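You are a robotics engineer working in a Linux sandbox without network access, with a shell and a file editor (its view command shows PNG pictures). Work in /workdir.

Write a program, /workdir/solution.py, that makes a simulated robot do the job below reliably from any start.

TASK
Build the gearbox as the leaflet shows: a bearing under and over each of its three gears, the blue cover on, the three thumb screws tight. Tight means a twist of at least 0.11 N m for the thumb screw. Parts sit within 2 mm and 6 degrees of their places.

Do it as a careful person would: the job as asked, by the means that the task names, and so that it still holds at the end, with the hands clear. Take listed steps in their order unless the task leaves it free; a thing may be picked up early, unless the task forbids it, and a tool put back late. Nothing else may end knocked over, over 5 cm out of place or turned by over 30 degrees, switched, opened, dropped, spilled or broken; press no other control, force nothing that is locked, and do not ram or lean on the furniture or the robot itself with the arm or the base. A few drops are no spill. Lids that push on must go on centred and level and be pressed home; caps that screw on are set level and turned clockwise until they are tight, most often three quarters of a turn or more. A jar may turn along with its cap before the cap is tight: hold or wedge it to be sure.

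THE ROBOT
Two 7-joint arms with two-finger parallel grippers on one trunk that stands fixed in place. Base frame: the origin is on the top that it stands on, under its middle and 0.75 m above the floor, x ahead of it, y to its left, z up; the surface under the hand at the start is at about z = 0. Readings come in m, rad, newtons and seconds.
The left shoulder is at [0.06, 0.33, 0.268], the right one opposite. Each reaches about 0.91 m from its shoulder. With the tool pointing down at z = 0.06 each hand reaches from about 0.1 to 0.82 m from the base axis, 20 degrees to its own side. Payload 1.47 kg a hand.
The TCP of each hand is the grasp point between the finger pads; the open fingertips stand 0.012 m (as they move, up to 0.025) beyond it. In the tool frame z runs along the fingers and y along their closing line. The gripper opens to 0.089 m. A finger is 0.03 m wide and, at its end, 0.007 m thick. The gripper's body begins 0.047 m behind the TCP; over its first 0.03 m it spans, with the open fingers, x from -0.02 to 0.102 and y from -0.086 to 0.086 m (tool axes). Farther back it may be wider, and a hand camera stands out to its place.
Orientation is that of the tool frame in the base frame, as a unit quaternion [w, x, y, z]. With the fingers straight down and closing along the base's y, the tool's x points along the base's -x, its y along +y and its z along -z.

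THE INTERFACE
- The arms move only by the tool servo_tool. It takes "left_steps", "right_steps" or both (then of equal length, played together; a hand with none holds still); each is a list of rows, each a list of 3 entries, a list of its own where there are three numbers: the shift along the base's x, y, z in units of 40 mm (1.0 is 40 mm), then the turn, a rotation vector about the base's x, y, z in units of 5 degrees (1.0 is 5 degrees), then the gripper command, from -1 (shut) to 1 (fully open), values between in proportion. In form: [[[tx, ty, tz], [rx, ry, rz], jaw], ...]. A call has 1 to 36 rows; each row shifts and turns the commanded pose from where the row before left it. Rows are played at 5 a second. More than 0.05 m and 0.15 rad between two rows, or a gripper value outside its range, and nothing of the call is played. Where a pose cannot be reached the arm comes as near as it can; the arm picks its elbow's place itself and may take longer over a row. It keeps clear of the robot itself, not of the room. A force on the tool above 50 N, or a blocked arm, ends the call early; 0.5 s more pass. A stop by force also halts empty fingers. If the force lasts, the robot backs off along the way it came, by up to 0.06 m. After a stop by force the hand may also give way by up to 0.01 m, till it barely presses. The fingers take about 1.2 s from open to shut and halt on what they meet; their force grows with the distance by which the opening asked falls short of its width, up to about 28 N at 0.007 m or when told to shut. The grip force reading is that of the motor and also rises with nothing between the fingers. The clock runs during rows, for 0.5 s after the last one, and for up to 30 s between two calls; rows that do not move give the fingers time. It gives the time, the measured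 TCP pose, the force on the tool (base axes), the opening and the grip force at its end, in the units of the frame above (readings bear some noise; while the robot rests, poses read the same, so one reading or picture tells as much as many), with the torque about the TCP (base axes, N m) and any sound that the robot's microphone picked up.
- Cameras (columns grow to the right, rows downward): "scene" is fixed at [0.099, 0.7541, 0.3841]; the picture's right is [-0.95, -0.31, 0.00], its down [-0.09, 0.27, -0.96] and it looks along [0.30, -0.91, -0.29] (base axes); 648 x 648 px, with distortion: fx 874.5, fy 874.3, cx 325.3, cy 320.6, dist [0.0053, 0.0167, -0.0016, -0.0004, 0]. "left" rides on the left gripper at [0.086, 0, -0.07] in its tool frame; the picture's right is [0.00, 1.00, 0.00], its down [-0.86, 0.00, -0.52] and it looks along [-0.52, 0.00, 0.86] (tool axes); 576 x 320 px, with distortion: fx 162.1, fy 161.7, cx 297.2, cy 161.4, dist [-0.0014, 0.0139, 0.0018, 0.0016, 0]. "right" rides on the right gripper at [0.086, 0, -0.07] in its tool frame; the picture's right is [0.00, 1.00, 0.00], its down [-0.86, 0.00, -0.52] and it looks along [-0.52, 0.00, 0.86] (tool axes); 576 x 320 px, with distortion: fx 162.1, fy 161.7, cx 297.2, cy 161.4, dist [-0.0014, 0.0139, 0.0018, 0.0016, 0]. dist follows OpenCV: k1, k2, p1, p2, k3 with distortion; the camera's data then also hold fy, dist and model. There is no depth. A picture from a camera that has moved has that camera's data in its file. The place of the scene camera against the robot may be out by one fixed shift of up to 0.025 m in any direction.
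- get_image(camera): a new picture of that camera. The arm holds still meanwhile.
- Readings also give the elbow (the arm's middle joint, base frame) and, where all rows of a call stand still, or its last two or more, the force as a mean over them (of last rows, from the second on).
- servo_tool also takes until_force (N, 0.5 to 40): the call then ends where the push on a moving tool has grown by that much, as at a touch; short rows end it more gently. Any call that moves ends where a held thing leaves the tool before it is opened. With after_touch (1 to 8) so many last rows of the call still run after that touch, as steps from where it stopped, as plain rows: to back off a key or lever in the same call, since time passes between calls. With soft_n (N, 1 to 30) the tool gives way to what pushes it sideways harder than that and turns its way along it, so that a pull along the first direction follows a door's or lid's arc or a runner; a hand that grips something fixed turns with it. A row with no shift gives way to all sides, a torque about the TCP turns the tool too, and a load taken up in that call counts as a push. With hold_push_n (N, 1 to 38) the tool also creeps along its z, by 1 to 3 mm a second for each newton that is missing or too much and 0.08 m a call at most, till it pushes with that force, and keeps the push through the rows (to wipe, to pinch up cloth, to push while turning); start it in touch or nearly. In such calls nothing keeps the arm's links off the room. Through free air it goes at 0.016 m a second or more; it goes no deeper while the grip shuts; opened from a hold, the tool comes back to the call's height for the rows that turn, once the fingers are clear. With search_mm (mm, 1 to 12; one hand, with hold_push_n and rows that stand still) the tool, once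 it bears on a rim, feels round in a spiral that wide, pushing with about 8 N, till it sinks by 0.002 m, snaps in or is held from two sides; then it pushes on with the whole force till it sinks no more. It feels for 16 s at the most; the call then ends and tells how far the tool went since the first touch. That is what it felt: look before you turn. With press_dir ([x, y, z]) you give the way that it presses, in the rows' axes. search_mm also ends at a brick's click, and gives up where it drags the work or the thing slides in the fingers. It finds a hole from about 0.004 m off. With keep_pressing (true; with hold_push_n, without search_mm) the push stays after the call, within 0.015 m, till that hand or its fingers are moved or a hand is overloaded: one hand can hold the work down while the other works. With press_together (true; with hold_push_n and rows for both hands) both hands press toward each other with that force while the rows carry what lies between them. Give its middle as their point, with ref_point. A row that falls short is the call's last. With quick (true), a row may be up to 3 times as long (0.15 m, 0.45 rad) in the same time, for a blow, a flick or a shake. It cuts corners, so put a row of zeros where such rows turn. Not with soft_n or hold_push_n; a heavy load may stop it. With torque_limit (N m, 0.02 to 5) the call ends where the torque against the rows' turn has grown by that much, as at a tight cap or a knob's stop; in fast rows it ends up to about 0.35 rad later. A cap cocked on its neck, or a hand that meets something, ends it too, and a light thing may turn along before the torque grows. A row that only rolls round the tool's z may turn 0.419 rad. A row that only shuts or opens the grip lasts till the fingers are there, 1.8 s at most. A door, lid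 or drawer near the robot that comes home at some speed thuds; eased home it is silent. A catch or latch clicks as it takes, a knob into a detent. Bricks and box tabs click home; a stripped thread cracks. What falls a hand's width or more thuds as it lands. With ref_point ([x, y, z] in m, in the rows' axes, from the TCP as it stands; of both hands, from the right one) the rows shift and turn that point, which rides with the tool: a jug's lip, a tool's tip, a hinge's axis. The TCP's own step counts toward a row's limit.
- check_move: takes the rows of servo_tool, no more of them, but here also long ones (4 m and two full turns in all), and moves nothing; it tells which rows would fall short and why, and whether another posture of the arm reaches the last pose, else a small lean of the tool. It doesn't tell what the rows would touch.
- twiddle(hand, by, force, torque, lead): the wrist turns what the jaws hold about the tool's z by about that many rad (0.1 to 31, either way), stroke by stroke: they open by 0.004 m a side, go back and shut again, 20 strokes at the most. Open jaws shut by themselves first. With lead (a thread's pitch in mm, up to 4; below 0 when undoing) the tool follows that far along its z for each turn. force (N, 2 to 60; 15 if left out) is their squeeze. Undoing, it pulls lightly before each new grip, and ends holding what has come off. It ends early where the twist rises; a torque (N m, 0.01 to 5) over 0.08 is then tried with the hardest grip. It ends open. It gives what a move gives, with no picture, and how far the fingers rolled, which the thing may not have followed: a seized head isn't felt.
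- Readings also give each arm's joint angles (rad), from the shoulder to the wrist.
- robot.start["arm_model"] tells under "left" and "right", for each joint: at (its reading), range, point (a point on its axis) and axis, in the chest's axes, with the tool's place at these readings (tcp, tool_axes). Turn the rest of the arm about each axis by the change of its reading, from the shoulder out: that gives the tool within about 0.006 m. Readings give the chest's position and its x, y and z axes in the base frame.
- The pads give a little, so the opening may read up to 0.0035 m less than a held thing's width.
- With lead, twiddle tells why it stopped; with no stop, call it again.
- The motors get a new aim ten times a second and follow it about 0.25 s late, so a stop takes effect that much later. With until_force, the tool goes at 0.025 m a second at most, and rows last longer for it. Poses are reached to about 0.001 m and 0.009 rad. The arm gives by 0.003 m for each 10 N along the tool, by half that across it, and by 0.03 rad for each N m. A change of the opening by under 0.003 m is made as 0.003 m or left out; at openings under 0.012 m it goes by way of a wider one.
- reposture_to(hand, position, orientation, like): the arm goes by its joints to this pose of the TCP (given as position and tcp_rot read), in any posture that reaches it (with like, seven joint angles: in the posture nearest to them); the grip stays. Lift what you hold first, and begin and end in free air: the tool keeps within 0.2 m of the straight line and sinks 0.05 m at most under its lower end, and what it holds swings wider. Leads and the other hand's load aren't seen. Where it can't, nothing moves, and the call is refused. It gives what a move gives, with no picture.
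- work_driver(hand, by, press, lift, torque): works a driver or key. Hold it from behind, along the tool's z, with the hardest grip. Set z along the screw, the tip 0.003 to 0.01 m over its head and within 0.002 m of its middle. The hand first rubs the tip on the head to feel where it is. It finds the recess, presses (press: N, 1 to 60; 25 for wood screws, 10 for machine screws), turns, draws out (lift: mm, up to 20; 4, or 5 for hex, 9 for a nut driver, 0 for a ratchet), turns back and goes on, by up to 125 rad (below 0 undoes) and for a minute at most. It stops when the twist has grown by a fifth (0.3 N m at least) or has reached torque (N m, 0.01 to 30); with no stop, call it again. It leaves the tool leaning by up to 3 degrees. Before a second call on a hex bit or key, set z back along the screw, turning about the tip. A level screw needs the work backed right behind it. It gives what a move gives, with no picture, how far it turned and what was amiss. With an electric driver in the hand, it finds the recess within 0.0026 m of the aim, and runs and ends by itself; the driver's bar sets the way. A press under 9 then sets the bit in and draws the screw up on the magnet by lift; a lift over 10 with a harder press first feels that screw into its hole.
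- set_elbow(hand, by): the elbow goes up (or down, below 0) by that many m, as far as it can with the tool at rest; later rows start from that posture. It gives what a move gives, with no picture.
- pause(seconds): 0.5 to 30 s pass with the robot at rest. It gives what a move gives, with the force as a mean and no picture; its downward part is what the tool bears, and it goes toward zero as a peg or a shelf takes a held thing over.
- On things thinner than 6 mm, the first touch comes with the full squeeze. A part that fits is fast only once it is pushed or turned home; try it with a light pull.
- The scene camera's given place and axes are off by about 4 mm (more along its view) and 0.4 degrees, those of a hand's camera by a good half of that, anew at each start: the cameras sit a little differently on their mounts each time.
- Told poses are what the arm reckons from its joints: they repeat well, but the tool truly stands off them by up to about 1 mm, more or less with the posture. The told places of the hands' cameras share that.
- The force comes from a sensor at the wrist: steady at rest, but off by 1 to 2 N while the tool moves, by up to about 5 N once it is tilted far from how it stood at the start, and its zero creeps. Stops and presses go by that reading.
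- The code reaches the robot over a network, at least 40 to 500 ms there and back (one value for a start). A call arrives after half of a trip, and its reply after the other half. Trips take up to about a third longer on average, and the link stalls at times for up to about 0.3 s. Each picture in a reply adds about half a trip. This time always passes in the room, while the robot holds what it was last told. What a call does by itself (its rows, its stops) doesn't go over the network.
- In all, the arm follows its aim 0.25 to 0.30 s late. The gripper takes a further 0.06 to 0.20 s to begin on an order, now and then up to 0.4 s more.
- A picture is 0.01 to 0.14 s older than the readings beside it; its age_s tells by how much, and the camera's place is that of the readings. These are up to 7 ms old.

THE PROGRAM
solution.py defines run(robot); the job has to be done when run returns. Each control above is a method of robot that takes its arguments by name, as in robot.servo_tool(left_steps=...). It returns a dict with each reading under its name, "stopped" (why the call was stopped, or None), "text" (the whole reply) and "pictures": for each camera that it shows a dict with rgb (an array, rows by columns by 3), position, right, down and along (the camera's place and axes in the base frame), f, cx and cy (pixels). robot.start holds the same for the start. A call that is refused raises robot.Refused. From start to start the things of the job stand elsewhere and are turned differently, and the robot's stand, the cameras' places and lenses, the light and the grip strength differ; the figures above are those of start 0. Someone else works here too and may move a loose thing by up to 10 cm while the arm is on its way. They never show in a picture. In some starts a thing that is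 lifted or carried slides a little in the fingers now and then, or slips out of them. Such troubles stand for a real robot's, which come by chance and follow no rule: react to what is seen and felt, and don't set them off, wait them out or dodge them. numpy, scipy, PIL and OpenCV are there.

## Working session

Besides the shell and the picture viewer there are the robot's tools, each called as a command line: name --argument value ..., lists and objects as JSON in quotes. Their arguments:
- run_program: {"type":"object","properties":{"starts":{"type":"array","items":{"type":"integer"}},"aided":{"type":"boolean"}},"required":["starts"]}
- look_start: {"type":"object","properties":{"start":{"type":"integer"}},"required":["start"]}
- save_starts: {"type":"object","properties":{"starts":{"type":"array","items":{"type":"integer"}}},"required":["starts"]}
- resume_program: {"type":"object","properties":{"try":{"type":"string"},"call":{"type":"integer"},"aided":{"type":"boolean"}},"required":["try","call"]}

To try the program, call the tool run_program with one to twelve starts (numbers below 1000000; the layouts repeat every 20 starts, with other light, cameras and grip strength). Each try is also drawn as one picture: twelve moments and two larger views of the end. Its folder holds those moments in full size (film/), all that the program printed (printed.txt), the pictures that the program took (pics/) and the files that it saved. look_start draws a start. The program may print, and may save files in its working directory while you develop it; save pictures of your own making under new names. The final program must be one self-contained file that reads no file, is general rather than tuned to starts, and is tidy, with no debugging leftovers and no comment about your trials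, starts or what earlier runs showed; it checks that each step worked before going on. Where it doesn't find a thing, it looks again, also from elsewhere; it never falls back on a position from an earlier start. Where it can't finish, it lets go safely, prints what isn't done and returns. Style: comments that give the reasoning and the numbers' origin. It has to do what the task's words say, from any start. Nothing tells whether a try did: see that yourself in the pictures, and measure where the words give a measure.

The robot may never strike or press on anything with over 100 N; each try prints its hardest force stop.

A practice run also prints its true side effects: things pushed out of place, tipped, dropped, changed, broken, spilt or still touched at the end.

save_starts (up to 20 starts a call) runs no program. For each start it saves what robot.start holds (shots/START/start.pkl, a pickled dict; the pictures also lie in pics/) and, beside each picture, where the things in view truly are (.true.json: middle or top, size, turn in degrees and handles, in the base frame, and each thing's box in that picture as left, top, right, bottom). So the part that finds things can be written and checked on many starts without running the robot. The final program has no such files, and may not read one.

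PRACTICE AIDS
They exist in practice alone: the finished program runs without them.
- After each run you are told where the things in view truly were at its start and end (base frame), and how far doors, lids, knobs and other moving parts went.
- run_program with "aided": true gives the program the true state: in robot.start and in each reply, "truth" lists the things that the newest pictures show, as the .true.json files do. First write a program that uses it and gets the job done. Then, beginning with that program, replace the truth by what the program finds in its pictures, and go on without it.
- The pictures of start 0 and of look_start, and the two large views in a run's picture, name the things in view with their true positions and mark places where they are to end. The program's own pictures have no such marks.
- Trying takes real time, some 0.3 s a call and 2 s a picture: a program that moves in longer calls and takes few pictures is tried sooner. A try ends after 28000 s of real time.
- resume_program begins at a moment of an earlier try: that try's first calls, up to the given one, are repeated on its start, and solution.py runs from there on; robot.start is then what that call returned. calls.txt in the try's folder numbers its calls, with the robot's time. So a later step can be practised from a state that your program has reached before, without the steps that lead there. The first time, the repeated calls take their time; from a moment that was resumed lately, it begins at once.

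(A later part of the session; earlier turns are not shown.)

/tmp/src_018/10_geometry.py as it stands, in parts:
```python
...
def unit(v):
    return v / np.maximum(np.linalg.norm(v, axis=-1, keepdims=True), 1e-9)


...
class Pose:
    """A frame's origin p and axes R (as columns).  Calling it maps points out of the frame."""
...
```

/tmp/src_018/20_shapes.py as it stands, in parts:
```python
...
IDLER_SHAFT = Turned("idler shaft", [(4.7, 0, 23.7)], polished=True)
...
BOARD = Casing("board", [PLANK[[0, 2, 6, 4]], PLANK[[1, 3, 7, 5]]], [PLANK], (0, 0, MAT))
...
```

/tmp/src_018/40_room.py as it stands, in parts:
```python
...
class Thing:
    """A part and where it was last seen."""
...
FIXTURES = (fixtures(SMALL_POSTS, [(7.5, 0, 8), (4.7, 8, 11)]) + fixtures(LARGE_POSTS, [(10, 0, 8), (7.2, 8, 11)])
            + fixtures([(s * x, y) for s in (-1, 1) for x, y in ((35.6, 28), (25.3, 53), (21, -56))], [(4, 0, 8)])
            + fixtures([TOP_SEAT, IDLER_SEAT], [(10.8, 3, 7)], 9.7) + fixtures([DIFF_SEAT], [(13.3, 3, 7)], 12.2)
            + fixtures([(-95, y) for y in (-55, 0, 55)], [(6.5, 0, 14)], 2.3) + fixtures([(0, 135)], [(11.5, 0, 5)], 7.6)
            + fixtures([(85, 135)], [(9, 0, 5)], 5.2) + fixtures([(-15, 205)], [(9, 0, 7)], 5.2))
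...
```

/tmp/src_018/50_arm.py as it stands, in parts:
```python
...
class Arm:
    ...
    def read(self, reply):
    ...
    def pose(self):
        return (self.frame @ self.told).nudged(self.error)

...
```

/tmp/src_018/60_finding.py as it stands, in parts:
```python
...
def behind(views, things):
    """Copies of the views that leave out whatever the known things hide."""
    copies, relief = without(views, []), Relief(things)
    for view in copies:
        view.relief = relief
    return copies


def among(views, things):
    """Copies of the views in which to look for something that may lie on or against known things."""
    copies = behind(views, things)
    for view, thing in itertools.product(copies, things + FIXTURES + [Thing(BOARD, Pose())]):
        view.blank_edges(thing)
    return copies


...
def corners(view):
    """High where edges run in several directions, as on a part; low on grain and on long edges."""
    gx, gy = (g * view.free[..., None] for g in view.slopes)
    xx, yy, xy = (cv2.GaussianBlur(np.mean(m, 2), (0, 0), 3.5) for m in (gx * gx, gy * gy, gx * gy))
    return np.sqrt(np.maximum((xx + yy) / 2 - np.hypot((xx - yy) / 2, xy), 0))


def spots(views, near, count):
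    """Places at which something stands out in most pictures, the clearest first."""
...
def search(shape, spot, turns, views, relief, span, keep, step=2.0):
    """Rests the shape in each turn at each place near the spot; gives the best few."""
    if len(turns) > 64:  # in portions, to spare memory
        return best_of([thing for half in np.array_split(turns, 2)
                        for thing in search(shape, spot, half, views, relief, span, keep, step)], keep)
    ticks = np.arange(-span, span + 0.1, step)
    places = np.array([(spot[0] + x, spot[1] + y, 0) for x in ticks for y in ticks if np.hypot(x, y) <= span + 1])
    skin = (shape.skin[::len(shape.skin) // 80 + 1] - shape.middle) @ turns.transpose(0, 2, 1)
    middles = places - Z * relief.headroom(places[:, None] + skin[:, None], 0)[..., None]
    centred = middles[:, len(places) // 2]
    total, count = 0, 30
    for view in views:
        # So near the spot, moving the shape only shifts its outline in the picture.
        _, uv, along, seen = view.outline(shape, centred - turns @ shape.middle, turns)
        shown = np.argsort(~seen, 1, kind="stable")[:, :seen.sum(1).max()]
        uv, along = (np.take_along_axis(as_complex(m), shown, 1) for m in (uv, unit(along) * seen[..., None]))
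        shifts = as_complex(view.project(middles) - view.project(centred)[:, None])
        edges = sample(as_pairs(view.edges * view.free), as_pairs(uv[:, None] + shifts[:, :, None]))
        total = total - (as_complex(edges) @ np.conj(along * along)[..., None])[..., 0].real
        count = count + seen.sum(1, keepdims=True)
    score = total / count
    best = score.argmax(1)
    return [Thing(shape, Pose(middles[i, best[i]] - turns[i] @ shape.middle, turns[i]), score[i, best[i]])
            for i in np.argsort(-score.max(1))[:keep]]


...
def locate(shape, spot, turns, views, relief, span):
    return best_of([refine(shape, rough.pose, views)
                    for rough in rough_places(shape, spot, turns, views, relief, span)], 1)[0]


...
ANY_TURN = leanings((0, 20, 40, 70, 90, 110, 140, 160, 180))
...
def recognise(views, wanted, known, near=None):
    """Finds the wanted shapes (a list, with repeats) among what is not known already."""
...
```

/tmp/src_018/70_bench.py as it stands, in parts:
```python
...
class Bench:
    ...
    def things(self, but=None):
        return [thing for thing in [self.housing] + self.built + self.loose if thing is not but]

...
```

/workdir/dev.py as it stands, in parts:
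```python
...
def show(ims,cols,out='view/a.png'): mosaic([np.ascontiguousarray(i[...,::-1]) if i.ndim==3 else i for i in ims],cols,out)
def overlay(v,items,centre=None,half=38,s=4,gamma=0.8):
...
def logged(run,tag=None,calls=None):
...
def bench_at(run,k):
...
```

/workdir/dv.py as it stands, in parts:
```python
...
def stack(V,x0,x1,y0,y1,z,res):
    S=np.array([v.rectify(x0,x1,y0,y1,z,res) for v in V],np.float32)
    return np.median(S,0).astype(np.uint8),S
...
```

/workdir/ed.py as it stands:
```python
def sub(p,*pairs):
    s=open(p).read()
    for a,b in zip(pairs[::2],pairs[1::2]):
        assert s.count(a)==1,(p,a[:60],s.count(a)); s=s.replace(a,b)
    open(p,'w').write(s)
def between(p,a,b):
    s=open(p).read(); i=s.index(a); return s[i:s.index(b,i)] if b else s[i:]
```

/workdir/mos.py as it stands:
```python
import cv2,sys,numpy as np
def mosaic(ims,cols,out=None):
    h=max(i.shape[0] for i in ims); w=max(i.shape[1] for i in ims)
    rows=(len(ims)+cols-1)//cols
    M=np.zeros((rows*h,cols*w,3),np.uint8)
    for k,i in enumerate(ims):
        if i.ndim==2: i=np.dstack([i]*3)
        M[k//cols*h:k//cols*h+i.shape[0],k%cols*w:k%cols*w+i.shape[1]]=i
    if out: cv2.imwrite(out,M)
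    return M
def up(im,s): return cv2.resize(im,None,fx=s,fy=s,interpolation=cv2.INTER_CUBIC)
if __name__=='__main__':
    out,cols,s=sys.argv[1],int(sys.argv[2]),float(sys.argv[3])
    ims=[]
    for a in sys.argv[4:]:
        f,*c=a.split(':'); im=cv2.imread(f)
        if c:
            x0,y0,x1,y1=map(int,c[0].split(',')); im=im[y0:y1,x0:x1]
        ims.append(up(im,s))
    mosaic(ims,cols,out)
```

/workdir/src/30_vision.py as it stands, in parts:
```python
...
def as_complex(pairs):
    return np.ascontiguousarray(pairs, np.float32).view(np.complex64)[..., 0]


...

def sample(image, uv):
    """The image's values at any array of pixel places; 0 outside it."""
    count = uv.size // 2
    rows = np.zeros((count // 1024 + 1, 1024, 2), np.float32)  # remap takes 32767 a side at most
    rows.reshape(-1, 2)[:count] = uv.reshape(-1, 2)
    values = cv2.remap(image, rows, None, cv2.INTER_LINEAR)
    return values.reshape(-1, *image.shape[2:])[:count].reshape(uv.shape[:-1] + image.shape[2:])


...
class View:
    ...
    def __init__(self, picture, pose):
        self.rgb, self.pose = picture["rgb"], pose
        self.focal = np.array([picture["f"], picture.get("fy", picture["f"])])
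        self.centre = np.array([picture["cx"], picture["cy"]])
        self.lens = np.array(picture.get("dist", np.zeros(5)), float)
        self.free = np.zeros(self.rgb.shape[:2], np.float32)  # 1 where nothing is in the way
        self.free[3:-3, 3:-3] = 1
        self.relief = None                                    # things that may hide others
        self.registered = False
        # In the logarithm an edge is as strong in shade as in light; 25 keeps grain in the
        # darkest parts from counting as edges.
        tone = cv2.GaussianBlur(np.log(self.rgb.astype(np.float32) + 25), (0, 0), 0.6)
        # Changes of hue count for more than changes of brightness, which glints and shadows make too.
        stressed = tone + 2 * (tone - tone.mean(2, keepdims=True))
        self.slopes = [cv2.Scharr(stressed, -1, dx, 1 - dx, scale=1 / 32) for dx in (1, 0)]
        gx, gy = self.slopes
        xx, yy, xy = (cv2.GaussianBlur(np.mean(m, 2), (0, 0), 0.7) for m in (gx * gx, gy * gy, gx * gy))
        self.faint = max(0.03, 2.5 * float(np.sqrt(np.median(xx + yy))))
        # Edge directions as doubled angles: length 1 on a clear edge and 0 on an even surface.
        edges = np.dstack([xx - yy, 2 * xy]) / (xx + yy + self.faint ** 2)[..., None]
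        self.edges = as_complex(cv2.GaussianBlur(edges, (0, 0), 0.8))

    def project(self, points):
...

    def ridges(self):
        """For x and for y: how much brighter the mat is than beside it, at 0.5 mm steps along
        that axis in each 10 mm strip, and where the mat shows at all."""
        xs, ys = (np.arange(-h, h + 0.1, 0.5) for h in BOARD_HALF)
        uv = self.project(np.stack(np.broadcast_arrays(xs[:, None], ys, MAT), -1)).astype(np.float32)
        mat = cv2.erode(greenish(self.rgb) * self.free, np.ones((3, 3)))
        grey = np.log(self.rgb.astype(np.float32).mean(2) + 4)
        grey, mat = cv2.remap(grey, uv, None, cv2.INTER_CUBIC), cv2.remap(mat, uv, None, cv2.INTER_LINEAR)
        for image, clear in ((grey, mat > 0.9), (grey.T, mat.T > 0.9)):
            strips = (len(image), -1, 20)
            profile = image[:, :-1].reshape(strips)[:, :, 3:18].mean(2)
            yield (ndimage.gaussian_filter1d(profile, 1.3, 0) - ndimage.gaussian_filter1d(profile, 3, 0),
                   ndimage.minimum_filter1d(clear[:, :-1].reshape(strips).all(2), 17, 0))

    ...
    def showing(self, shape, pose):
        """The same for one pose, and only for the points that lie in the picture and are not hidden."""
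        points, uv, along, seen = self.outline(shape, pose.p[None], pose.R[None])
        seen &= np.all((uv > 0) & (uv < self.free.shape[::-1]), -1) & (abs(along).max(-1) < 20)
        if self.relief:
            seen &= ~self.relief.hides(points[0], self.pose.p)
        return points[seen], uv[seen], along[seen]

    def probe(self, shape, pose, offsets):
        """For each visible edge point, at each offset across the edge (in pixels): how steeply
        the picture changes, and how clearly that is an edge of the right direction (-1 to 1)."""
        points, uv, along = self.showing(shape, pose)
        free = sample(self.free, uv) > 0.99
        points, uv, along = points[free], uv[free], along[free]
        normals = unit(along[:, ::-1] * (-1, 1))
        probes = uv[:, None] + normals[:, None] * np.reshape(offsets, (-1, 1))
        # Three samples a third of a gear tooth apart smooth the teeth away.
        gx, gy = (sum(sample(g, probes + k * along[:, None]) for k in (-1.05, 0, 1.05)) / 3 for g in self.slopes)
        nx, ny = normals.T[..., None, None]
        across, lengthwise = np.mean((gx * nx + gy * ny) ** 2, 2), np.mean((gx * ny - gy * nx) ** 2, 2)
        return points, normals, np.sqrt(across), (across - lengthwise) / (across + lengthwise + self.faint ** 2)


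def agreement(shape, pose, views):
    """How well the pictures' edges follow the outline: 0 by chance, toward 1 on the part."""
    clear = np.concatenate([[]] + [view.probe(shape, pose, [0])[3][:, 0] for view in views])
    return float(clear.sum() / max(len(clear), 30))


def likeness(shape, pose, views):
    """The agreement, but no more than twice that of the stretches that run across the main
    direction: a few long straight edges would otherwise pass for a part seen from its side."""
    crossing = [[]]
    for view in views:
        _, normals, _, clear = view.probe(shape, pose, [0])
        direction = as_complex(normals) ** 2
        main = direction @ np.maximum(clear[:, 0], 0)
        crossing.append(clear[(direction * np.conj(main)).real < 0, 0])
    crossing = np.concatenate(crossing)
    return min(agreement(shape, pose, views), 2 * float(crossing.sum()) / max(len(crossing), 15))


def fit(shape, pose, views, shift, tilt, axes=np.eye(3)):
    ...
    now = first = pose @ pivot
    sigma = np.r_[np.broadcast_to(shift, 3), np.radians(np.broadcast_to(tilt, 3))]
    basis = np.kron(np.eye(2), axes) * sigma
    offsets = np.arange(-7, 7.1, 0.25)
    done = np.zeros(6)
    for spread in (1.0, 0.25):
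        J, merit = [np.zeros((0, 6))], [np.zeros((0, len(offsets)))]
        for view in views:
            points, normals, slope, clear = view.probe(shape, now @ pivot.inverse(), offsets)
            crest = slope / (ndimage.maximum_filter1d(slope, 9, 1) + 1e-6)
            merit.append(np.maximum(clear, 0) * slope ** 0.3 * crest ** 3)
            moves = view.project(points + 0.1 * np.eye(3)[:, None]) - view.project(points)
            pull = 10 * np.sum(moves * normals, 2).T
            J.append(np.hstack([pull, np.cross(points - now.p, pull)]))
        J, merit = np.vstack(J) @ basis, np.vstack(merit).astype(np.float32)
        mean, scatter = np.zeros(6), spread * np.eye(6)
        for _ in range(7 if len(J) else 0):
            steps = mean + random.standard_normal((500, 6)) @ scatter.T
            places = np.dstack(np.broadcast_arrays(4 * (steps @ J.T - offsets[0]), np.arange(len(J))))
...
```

```bash
cd /workdir; cat ev_rec.py; ls /tmp/*.py; cat /tmp/ev_seat.py; tail -30 runs/018_start4/printed.txt | cut -c1-300
```

```text
import sys
exec(open('/workdir/dev.py').read())
import cProfile,pstats
NAME={'gearbox cover':'cover'}
for run in sys.argv[1:]:
    s=int(run.split('start')[1]); B=board_of(s)
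    V=logged(run,calls=range(0,84)); S=[v for v in V if v.opening<16 and v.pose.p[2]<260]; del V
    for v in S:
        for sg in (-1,1): v.hide(np.r_[ring(60,330*sg,70,0),ring(60,330*sg,70,120)]-B)
    t0=time.time(); pr=cProfile.Profile(); pr.enable()
    F=recognise(S,KIT,[Thing(LOWER_HALF,Pose())]); pr.disable()
    print(run,len(S),'time %.0f'%(time.time()-t0),len(F))
    T=truth(s)
    for t in F:
        if 'bearing' in t.shape.name: continue
        d=[np.linalg.norm((np.array(u['centre'])*1e3-B-t.middle)[:2]) for u in T if NAME.get(u['name'],u['name'])==t.shape.name]
        print('   ',t.shape.name,t.middle+B,t.pose.axis,'%.2f'%t.score,'err %.1f'%min(d+[999]))
    if os.environ.get('PROF'): pstats.Stats(pr).sort_stats('cumtime').print_stats(14)
/tmp/a.py
/tmp/c.py
/tmp/c2.py
/tmp/e1.py
/tmp/ev_seat.py
/tmp/ev_seat2.py
/tmp/fs.py
/tmp/ik.py
/tmp/mem.py
/tmp/pl.py
/tmp/pl2.py
/tmp/pl3.py
/tmp/reg.py
/tmp/reg2.py
/tmp/st.py
/tmp/t1.py
/tmp/t2.py
/tmp/tab.py
exec(open("/workdir/dev.py").read())
res={}
def behind(views,things):
    c=without(views,[]); r=Relief(things)
    for v in c: v.relief=r
    return c
for run in ['017_start0','017_start8','017_start9','017_start5','017_start7','017_start2','017_start4']:
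    L=pickle.load(open(f'runs/{run}/log.pkl','rb'))
    notes=[n for n in L['notes'] if n['k']=='seated']
    for k,n in enumerate(notes):
        try: b=bench_at(run,k)
        except Exception as e: continue
        views=logged(run,calls=n['calls'])
        shape=_SH[n['shape']]; seat=Pose(*n['seat'])
        others=[b.housing]+b.built
        vs=behind(views,others)
        sc=lambda sh,p,vs: agreement(sh,fit(sh,p,vs,0.5,1.0),vs)
        row=[agreement(shape,seat,vs),sc(shape,seat,vs),sum(len(v.probe(shape,seat,[0])[0]) for v in vs)]
        # wrong hypotheses
        row+= [sc(shape,seat.moved(-Z*4),vs), max(sc(shape,seat.moved(d*3),vs) for d in (X,-X,Y,-Y))]
        res.setdefault(k,[]).append(row)
        if k+1<len(STEPS):
            st=STEPS[k+1]; p=b.housing.pose@st.place
            if st.shape is SCREW: p.p[2]=26
            vs=behind(views,others+[Thing(shape,seat)])
            res.setdefault(('abs',k+1),[]).append(sc(st.shape,p,vs))
for k in range(14):
    r=np.array(res[k]); print(k,STEPS[k].what.ljust(34),'seat',r[:,0].min().round(2),'near',r[:,1].round(2),'n',r[:,2].min(),'| 4 low',r[:,3].max().round(2),'3 aside',r[:,4].max().round(2),'absent',np.max(res.get(('abs',k),[0])).round(2))
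Trying again: the idler shaft has not stayed in its place
Giving up: no idler shaft is to be found
Not in place: the idler shaft, the differential gear, the top shaft, the idler gear, the idler's upper bearing, the top shaft's upper bearing, the differential's upper bearing, the cover, thumb screw 1, thumb screw 2, thumb screw 3
Not tight: thumb screw 1, thumb screw 2, thumb screw 3
calls 871 sim 1403.5 wall 1273 cpu 302 {'servo_tool': 787, 'get_image': 171, 'reposture_to': 7, 'check_move': 1}
```

```bash
cd /workdir; grep -H -A3 "slipped\|has slid\|has turned\|has moved\|review\|not there" runs/017_start{0,2,4,5,6,7,8,9}/trace.txt runs/018_start{5,6,7}/trace.txt | grep -v "^--" | grep "SETBACK\|look_for\|review\|not there\|found" | cut -c6-220 | head -70
```

```text
017_start0/trace.txt:#456 t817 SETBACK the thumb screw slipped out of the fingers [-58.93 207.86  99.03]
017_start0/trace.txt-#463 t828 found thumb screw 2 [111.73 212.19  23.94] [-0.98 -0.22  0.  ] 0.67
017_start4/trace.txt:#401 t656 SETBACK the small bearing has moved [ 146.81 -238.68   70.91]
017_start4/trace.txt-#407 t665 found the top shaft's upper bearing [ 144.23 -238.37   25.53] [-0.99  0.    0.16] 0.56
017_start4/trace.txt:#410 t672 SETBACK the small bearing has moved [ 146.27 -238.12   72.17]
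017_start4/trace.txt-#416 t681 found the top shaft's upper bearing [ 144.24 -238.24   25.59] [-0.99  0.    0.16] 0.56
017_start4/trace.txt:#453 t743 SETBACK the small bearing has moved [ 145.78 -232.3    71.94]
017_start4/trace.txt-#459 t753 found the top shaft's upper bearing [ 144.18 -231.31   24.88] [ 0.99 -0.01 -0.14] 0.62
017_start4/trace.txt:#462 t760 SETBACK the small bearing has moved [ 146.11 -231.21   70.79]
017_start4/trace.txt-#468 t769 found the top shaft's upper bearing [ 144.   -237.77   24.94] [ 0.98  0.02 -0.18] 0.56
017_start4/trace.txt:#471 t776 SETBACK the small bearing has moved [ 146.57 -238.04   69.95]
017_start5/trace.txt:#119 t209 SETBACK the small bearing slipped out of the fingers [ -84.98 -125.32   60.6 ]
017_start5/trace.txt-#125 t219 found the idler's lower bearing [ -24.82 -174.71   27.5 ] [0. 0. 1.] 0.78
017_start7/trace.txt:#96 t181 SETBACK the small bearing slipped out of the fingers [ -24.99 -119.63   64.98]
017_start7/trace.txt-#102 t191 found the top shaft's lower bearing [ -85.09 -124.75   27.5 ] [0. 0. 1.] 0.73
017_start7/trace.txt:#113 t206 SETBACK the small bearing slipped out of the fingers [-21.22 -51.55  96.8 ]
017_start7/trace.txt-#119 t216 found the top shaft's lower bearing [ -25.02 -174.76   27.5 ] [0. 0. 1.] 0.72
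017_start9/trace.txt:#374 t702 SETBACK the cover slipped out of the fingers [  57.1  -110.09  124.9 ]
017_start9/trace.txt-#392 t731 found the cover [  71.05 -163.83   33.5 ] [ 0. -0.  1.] 0.8
018_start7/trace.txt:#311 t498 SETBACK the idler gear has moved [-169.66  200.18   42.46]
018_start7/trace.txt:#317 t506 not there idler gear [-164.33  200.94    5.  ] 0.03
018_start7/trace.txt-#329 t520 look_for None ['idler gear'] [319, 329] idler gear [-203.67  247.95    5.  ] [-0.  0.  1.] 0.62
018_start7/trace.txt-#333 t531 found the idler gear [-203.94  248.62    5.  ] [ 0. -0.  1.] 0.59
```

```bash
cd /workdir; cat /tmp/t2.py | head -40; cat > /tmp/t3.py <<'EOF'
exec(open("/workdir/dev.py").read())
b=bench_at('018_start4',3); b.loose=[t for t in b.loose if t.shape is not IDLER_SHAFT]
V=logged('018_start4',calls=range(217,228))
def blank_edges(self, thing):
    points, normals, _, clear = self.probe(thing.shape, thing.pose, (-1, 0, 1))
    shows = clear.max(1, initial=0) > 0.3
    uv, along = self.project(points[shows]), normals[shows, ::-1] * (-1, 1) * 1.3 * self.focal[0] / np.linalg.norm(points[shows] - self.pose.p, axis=1)[:, None]
    return np.round(np.stack([uv - along, uv + along], 1)).astype(np.int32)
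def among2(views, things):
    copies = behind(views, things)
    for view in copies:
        lines=np.concatenate([blank_edges(view,thing) for thing in things + FIXTURES + [Thing(BOARD, Pose())]])
        cv2.polylines(view.free, lines, False, 0, TH)
    return copies
ims=[]
for name,f,TH in (('behind',behind,0),('among',among,0),('among2',among2,2),('among2',among2,1)):
    C=f(V,b.things())
    t=locate(IDLER_SHAFT,np.array([0,-15,30.]),ANY_TURN,C,C[0].relief,14)
    print(name,t.middle,t.pose.axis,t.score,sum(len(v.probe(t.shape,t.pose,[0])[0]) for v in C))
    for v in C[:4]:
        w=copy.copy(v); w.rgb=(v.rgb*(0.4+0.6*v.free[...,None])).astype(np.uint8); ims.append(overlay(w,[(t.shape,t.pose)],np.array([0,-15,30.]),half=30))
show(ims,4)
EOF
python3 /tmp/t3.py
```

```text
import resource,os,sys
os.chdir('/workdir'); sys.path.insert(0,'/workdir')
exec(open('/workdir/dev.py').read())
def cross(shape,pose,views):
    out=[]
    for v in views:
        _,n,_,c=v.probe(shape,pose,[0]); c=c[:,0]
        if not len(c): continue
        d=as_complex(n)**2
        out+=list(c[(d*np.conj(np.sum(d*np.maximum(c,0)))).real<0])
    return np.sum(out)/max(len(out),15)
import collections
R=collections.defaultdict(list)
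for s in (0,2,4,5,7,8,9):
    r='017_start%d'%s; b=bench_at(r,0); V=[v for v in logged(r,calls=range(20,80)) if v.opening<16][-22:]
    for t in b.loose:
        c=nearest_views(V,t.middle,6)
        if not on_post(t): c=among(c,b.things(t))
        R[t.shape.name].append((agreement(t.shape,t.pose,c),cross(t.shape,t.pose,c)))
for k,v in R.items():
    v=np.array(v); print(k,np.sort(v[:,0])[:3],np.median(v[:,0]).round(2),'cross',np.sort(v[:,1])[:4],np.median(v[:,1]).round(2))
b=bench_at('017_start4',8); K=[t for t in b.things() if not(t.shape is SMALL_BEARING and t in b.loose)]
V=logged('017_start4',calls=range(329,376))
for m,a in (([-139.76,-61.91,25.43],[0.99,0,0.11]),([-299.73,72.94,8.18],[-0.83,0.04,0.56]),([145.7,-239.12,23.31],[-0.93,0.05,0.37]),([-93,-122,25.5],[-.8,.3,.5])):
    m=np.array(m); c=among(nearest_views(V,m,6),K); P=Pose(m,swing(Z,unit(np.array(a))))@Pose(-SMALL_BEARING.middle); t=refine(SMALL_BEARING,P,c)
    print(t.middle,t.pose.axis,t.score,cross(t.shape,t.pose,c))
c=among(V[:9],K); near=np.array([-85,-125,27.])
for m,k in ((c,'among'),(without(c,blocks_of(FIXTURES+K)),'open')): print(k,np.array(spots(m,near,12)).round().tolist())
print([ (x.middle,x.pose.axis,x.score) for x in rough_places(SMALL_BEARING,np.array([-93,-122,23]),ANY_TURN,nearest_views(c,near,6),c[0].relief,11)])
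behind [ -1.51 -15.66  30.75] [-0.   -0.97 -0.25] 0.47659726245791506 198
among [ -8.89 -24.92  37.67] [-0.3  -0.61 -0.73] -0.12174726864793396 108
among2 [  7.81 -15.42  31.96] [0.06 0.95 0.3 ] -0.35243822940529596 72
among2 [ -1.65 -14.15  31.19] [ 0.02 -0.94 -0.34] 0.4038695551810918 64
```

View /workdir/view/a.png

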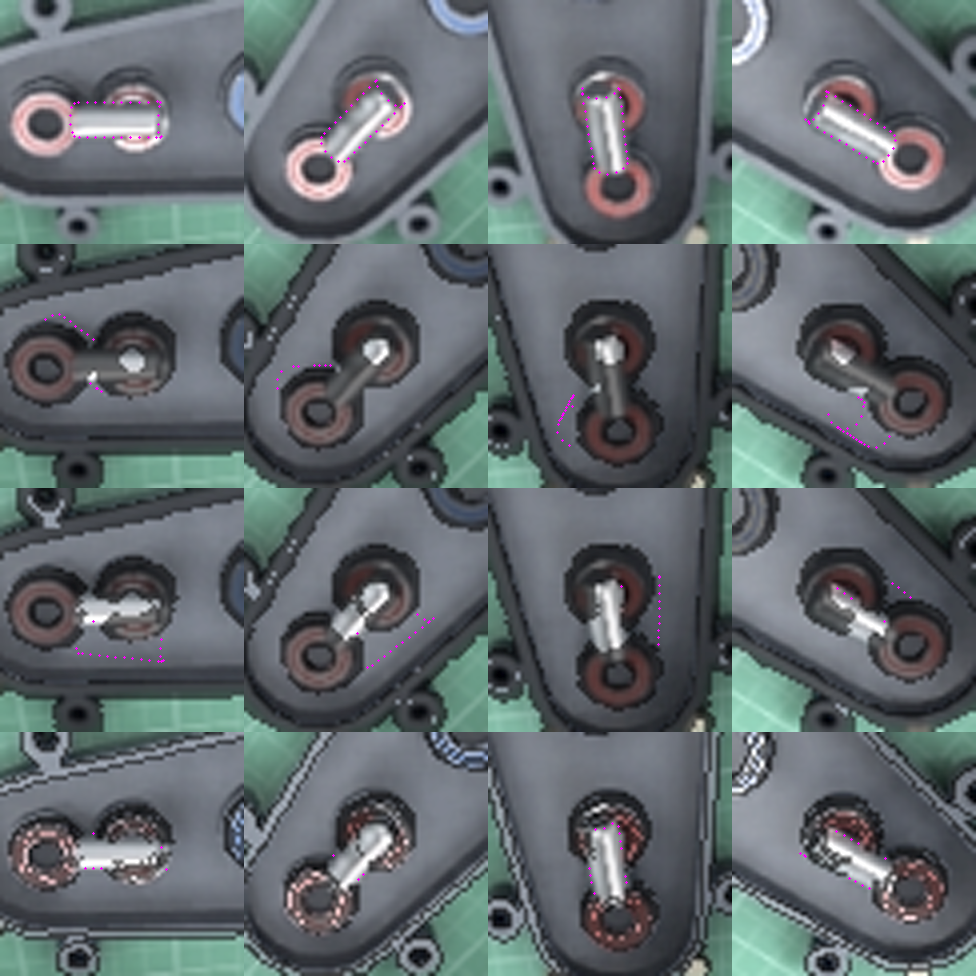

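```bash
cd /workdir; cat > /tmp/e2.py <<'EOF'
import sys; sys.path.insert(0,'/workdir')
from ed import *
p='src/30_vision.py'
sub(p,between(p,'    def blank_edges(self, thing):','    def ridges(self):'),'''    def discount(self, things):
        """Keeps the edges of known things from passing for another's.  Edges that cross them still count."""
        uv, along = (np.concatenate(m) for m in zip(*(self.showing(thing.shape, thing.pose)[1:] for thing in things)))
        strokes = np.round(8 * np.stack([uv - 1.3 * along, uv + 1.3 * along], 1)).astype(np.int32)
        self.known = np.zeros_like(self.known)
        for index, layer in enumerate(self.known):
            parallel = (as_complex(unit(along)) ** 2 * np.exp(-0.25j * np.pi * index)).real > 0.7
            cv2.polylines(layer, strokes[parallel], False, 1, 2, shift=3)
        unknown = 1 - np.take_along_axis(self.known, eighth(-self.edges)[None], 0)[0]
        self.novel = self.novel * unknown

''',
'''        self.relief = None                                    # things that may hide others
''','''        self.relief = None                                    # things that may hide others
        self.known = np.zeros((8, *self.free.shape), np.uint8)  # their edges, by direction
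        self.novel = np.ones_like(self.free)                  # 0 where the picture shows such an edge
''',
'''        free = sample(self.free, uv) > 0.99
        points, uv, along = points[free]''','''        column, row = np.minimum(np.round(uv), np.subtract(self.free.shape[::-1], 1)).astype(int).T
        free = (sample(self.free, uv) > 0.99) & (self.known[eighth(as_complex(along) ** 2), row, column] == 0)
        points, uv, along = points[free]''',
'''def sample(image, uv):''','''def eighth(doubled):
    """Which of eight directions an edge has, from its doubled angle."""
    return np.round(np.angle(doubled) * 4 / np.pi).astype(int) % 8


def sample(image, uv):''')
p='src/60_finding.py'
sub(p,'''    for view, thing in itertools.product(copies, things + FIXTURES + [Thing(BOARD, Pose())]):
        view.blank_edges(thing)
''','''    for view in copies:
        view.discount(things + FIXTURES + [Thing(BOARD, Pose())])
''','g * view.free[..., None] for g','g * (view.free * view.novel)[..., None] for g',
'view.edges * view.free)','view.edges * view.free * view.novel)')
EOF
python3 /tmp/e2.py
cat > /tmp/t3.py <<'EOF'
exec(open("/workdir/dev.py").read())
b=bench_at('018_start4',3); b.loose=[t for t in b.loose if t.shape is not IDLER_SHAFT]
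V=logged('018_start4',calls=range(217,228))
ims=[]
for name,f in (('behind',behind),('among',among)):
    t0=time.time();C=f(V,b.things());print(time.time()-t0)
    t=locate(IDLER_SHAFT,np.array([0,-15,30.]),ANY_TURN,C,C[0].relief,14)
    print(name,t.middle,t.pose.axis,t.score,sum(len(v.probe(t.shape,t.pose,[0])[0]) for v in C))
    for v in C[:4]:
        w=copy.copy(v); w.rgb=(v.rgb*(0.4+0.6*v.novel[...,None])).astype(np.uint8); ims.append(overlay(w,[(t.shape,t.pose)],np.array([0,-15,30.]),half=30))
    print(np.array(spots(C,np.array([0,-26,0]),28)).round().tolist())
show(ims,4)
t0=time.time(); print([(t.middle,t.pose.axis,t.score) for t in recognise(V,[IDLER_SHAFT],b.things(),np.array([0,-26,0]))],time.time()-t0)
EOF
python3 /tmp/t3.py
```

```text
0.009427309036254883
behind [ -1.51 -15.66  30.75] [-0.   -0.97 -0.25] 0.47659726245791506 198
[[0.0, -36.0, 23.0], [-34.0, -30.0, 23.0], [32.0, -30.0, 23.0], [-98.0, 0.0, 23.0], [-96.0, -56.0, 23.0], [38.0, -188.0, 39.0], [0.0, 66.0, 23.0], [-100.0, 56.0, 23.0], [-26.0, -186.0, 23.0], [-24.0, -164.0, 39.0], [-88.0, 52.0, 39.0], [-136.0, -38.0, 23.0], [-158.0, 22.0, 23.0], [-150.0, -40.0, 7.0], [2.0, -10.0, 23.0], [-80.0, -164.0, 39.0], [22.0, -56.0, 23.0], [34.0, 28.0, 23.0], [6.0, 138.0, 23.0], [24.0, 52.0, 23.0], [-24.0, 52.0, 23.0], [0.0, 22.0, 23.0], [-138.0, 26.0, 39.0], [-152.0, 6.0, 7.0], [-34.0, 30.0, 23.0], [-26.0, -122.0, 23.0], [-82.0, -122.0, 23.0], [-20.0, -56.0, 23.0]]
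0.09928607940673828
among [ -0.89 -14.25  35.53] [-0.06 -0.94 -0.33] -0.009181078925935008 143
[[38.0, -190.0, 39.0], [-158.0, 22.0, 23.0], [-136.0, -38.0, 23.0], [-154.0, -40.0, 23.0], [-136.0, 26.0, 39.0], [-146.0, -112.0, 7.0], [-128.0, -30.0, 39.0], [0.0, 62.0, 23.0], [2.0, -8.0, 39.0], [0.0, -26.0, 23.0], [-94.0, 0.0, 23.0], [-30.0, -28.0, 23.0], [-24.0, -166.0, 23.0], [-80.0, -166.0, 23.0], [-20.0, 130.0, 23.0], [28.0, -28.0, 23.0], [-26.0, -152.0, 39.0], [-76.0, -156.0, 39.0], [-98.0, -48.0, 23.0], [4.0, 140.0, 23.0], [-138.0, 8.0, 23.0], [-92.0, 52.0, 23.0], [-2.0, 126.0, 39.0], [-28.0, 50.0, 23.0], [-18.0, 120.0, 39.0], [-126.0, -82.0, 39.0], [-92.0, -40.0, 39.0], [-88.0, -116.0, 23.0]]
[] 10.134290933609009
```

View /workdir/view/a.png

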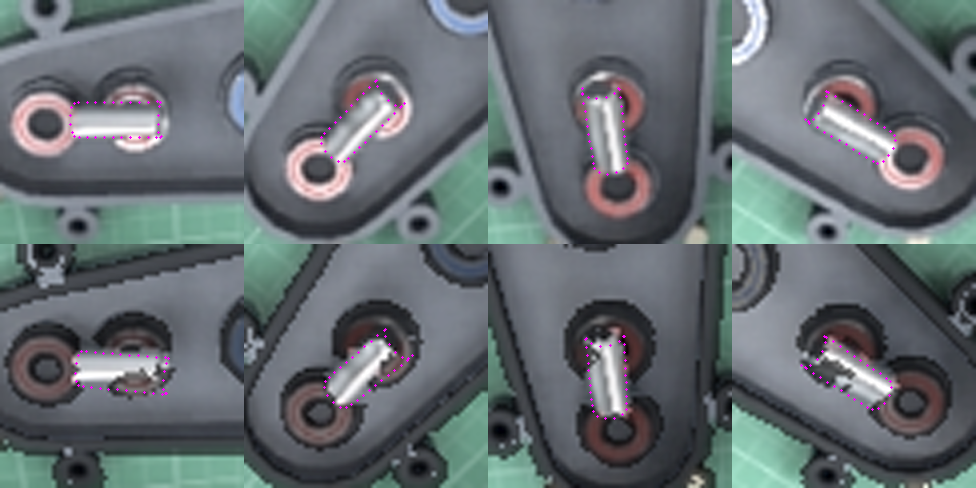

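```bash
cd /workdir; cat > /tmp/e3.py <<'EOF'
import sys; sys.path.insert(0,'/workdir')
from ed import *
p='src/30_vision.py'
sub(p,'''        column, row = np.minimum(np.round(uv), np.subtract(self.free.shape[::-1], 1)).astype(int).T
        free = (sample(self.free, uv) > 0.99) & (self.known[eighth(as_complex(along) ** 2), row, column] == 0)
        points, uv, along = points[free], uv[free], along[free]
''','''        free = sample(self.free, uv) > 0.99
        points, uv, along = points[free], uv[free], along[free]
        column, row = np.round(uv).astype(int).T
        novel = self.known[eighth(as_complex(along) ** 2), row, column] == 0
''',
'''        """For each visible edge point, at each offset across the edge (in pixels): how steeply
        the picture changes, and how clearly that is an edge of the right direction (-1 to 1)."""''',
'''        """For each visible edge point: its place, its normal, whether no known edge runs there, and,
        at each offset across it (in pixels), how steeply the picture changes and how clearly that
        is an edge of the right direction (-1 to 1)."""''',
'return points, normals, np.sqrt(across),','return points, normals, novel, np.sqrt(across),',
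'''    clear = np.concatenate([[]] + [view.probe(shape, pose, [0])[3][:, 0] for view in views])
''','''    probes = [view.probe(shape, pose, [0]) for view in views]
    clear = np.concatenate([[]] + [clear[novel, 0] for _, _, novel, _, clear in probes])
''','_, normals, _, clear = view.probe(shape, pose, [0])','_, normals, _, _, clear = view.probe(shape, pose, [0])',
'points, normals, slope, clear = view.probe','points, normals, novel, slope, clear = view.probe',
'merit.append(np.maximum(clear, 0) * slope ** 0.3 * crest ** 3)','merit.append(np.maximum(clear, 0) * slope ** 0.3 * crest ** 3 * (0.4 + 0.6 * novel[:, None]))')
sub('src/60_finding.py','view.edges * view.free * view.novel)','view.edges * view.free * (0.4 + 0.6 * view.novel))')
EOF
python3 /tmp/e3.py; python3 /tmp/t3.py
```

```text
0.008909463882446289
behind [ -1.51 -15.66  30.75] [-0.   -0.97 -0.25] 0.47659726245791506 198
[[0.0, -36.0, 23.0], [-34.0, -30.0, 23.0], [32.0, -30.0, 23.0], [-98.0, 0.0, 23.0], [-96.0, -56.0, 23.0], [38.0, -188.0, 39.0], [0.0, 66.0, 23.0], [-100.0, 56.0, 23.0], [-26.0, -186.0, 23.0], [-24.0, -164.0, 39.0], [-88.0, 52.0, 39.0], [-136.0, -38.0, 23.0], [-158.0, 22.0, 23.0], [-150.0, -40.0, 7.0], [2.0, -10.0, 23.0], [-80.0, -164.0, 39.0], [22.0, -56.0, 23.0], [34.0, 28.0, 23.0], [6.0, 138.0, 23.0], [24.0, 52.0, 23.0], [-24.0, 52.0, 23.0], [0.0, 22.0, 23.0], [-138.0, 26.0, 39.0], [-152.0, 6.0, 7.0], [-34.0, 30.0, 23.0], [-26.0, -122.0, 23.0], [-82.0, -122.0, 23.0], [-20.0, -56.0, 23.0]]
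0.10916471481323242
among [ -2.04 -16.53  31.48] [0.03 0.99 0.13] 0.42362142580830675 197
[[38.0, -190.0, 39.0], [-158.0, 22.0, 23.0], [-136.0, -38.0, 23.0], [-154.0, -40.0, 23.0], [-136.0, 26.0, 39.0], [-146.0, -112.0, 7.0], [-128.0, -30.0, 39.0], [0.0, 62.0, 23.0], [2.0, -8.0, 39.0], [0.0, -26.0, 23.0], [-94.0, 0.0, 23.0], [-30.0, -28.0, 23.0], [-24.0, -166.0, 23.0], [-80.0, -166.0, 23.0], [-20.0, 130.0, 23.0], [28.0, -28.0, 23.0], [-26.0, -152.0, 39.0], [-76.0, -156.0, 39.0], [-98.0, -48.0, 23.0], [4.0, 140.0, 23.0], [-138.0, 8.0, 23.0], [-92.0, 52.0, 23.0], [-2.0, 126.0, 39.0], [-28.0, 50.0, 23.0], [-18.0, 120.0, 39.0], [-126.0, -82.0, 39.0], [-92.0, -40.0, 39.0], [-88.0, -116.0, 23.0]]
[] 10.09323000907898
```

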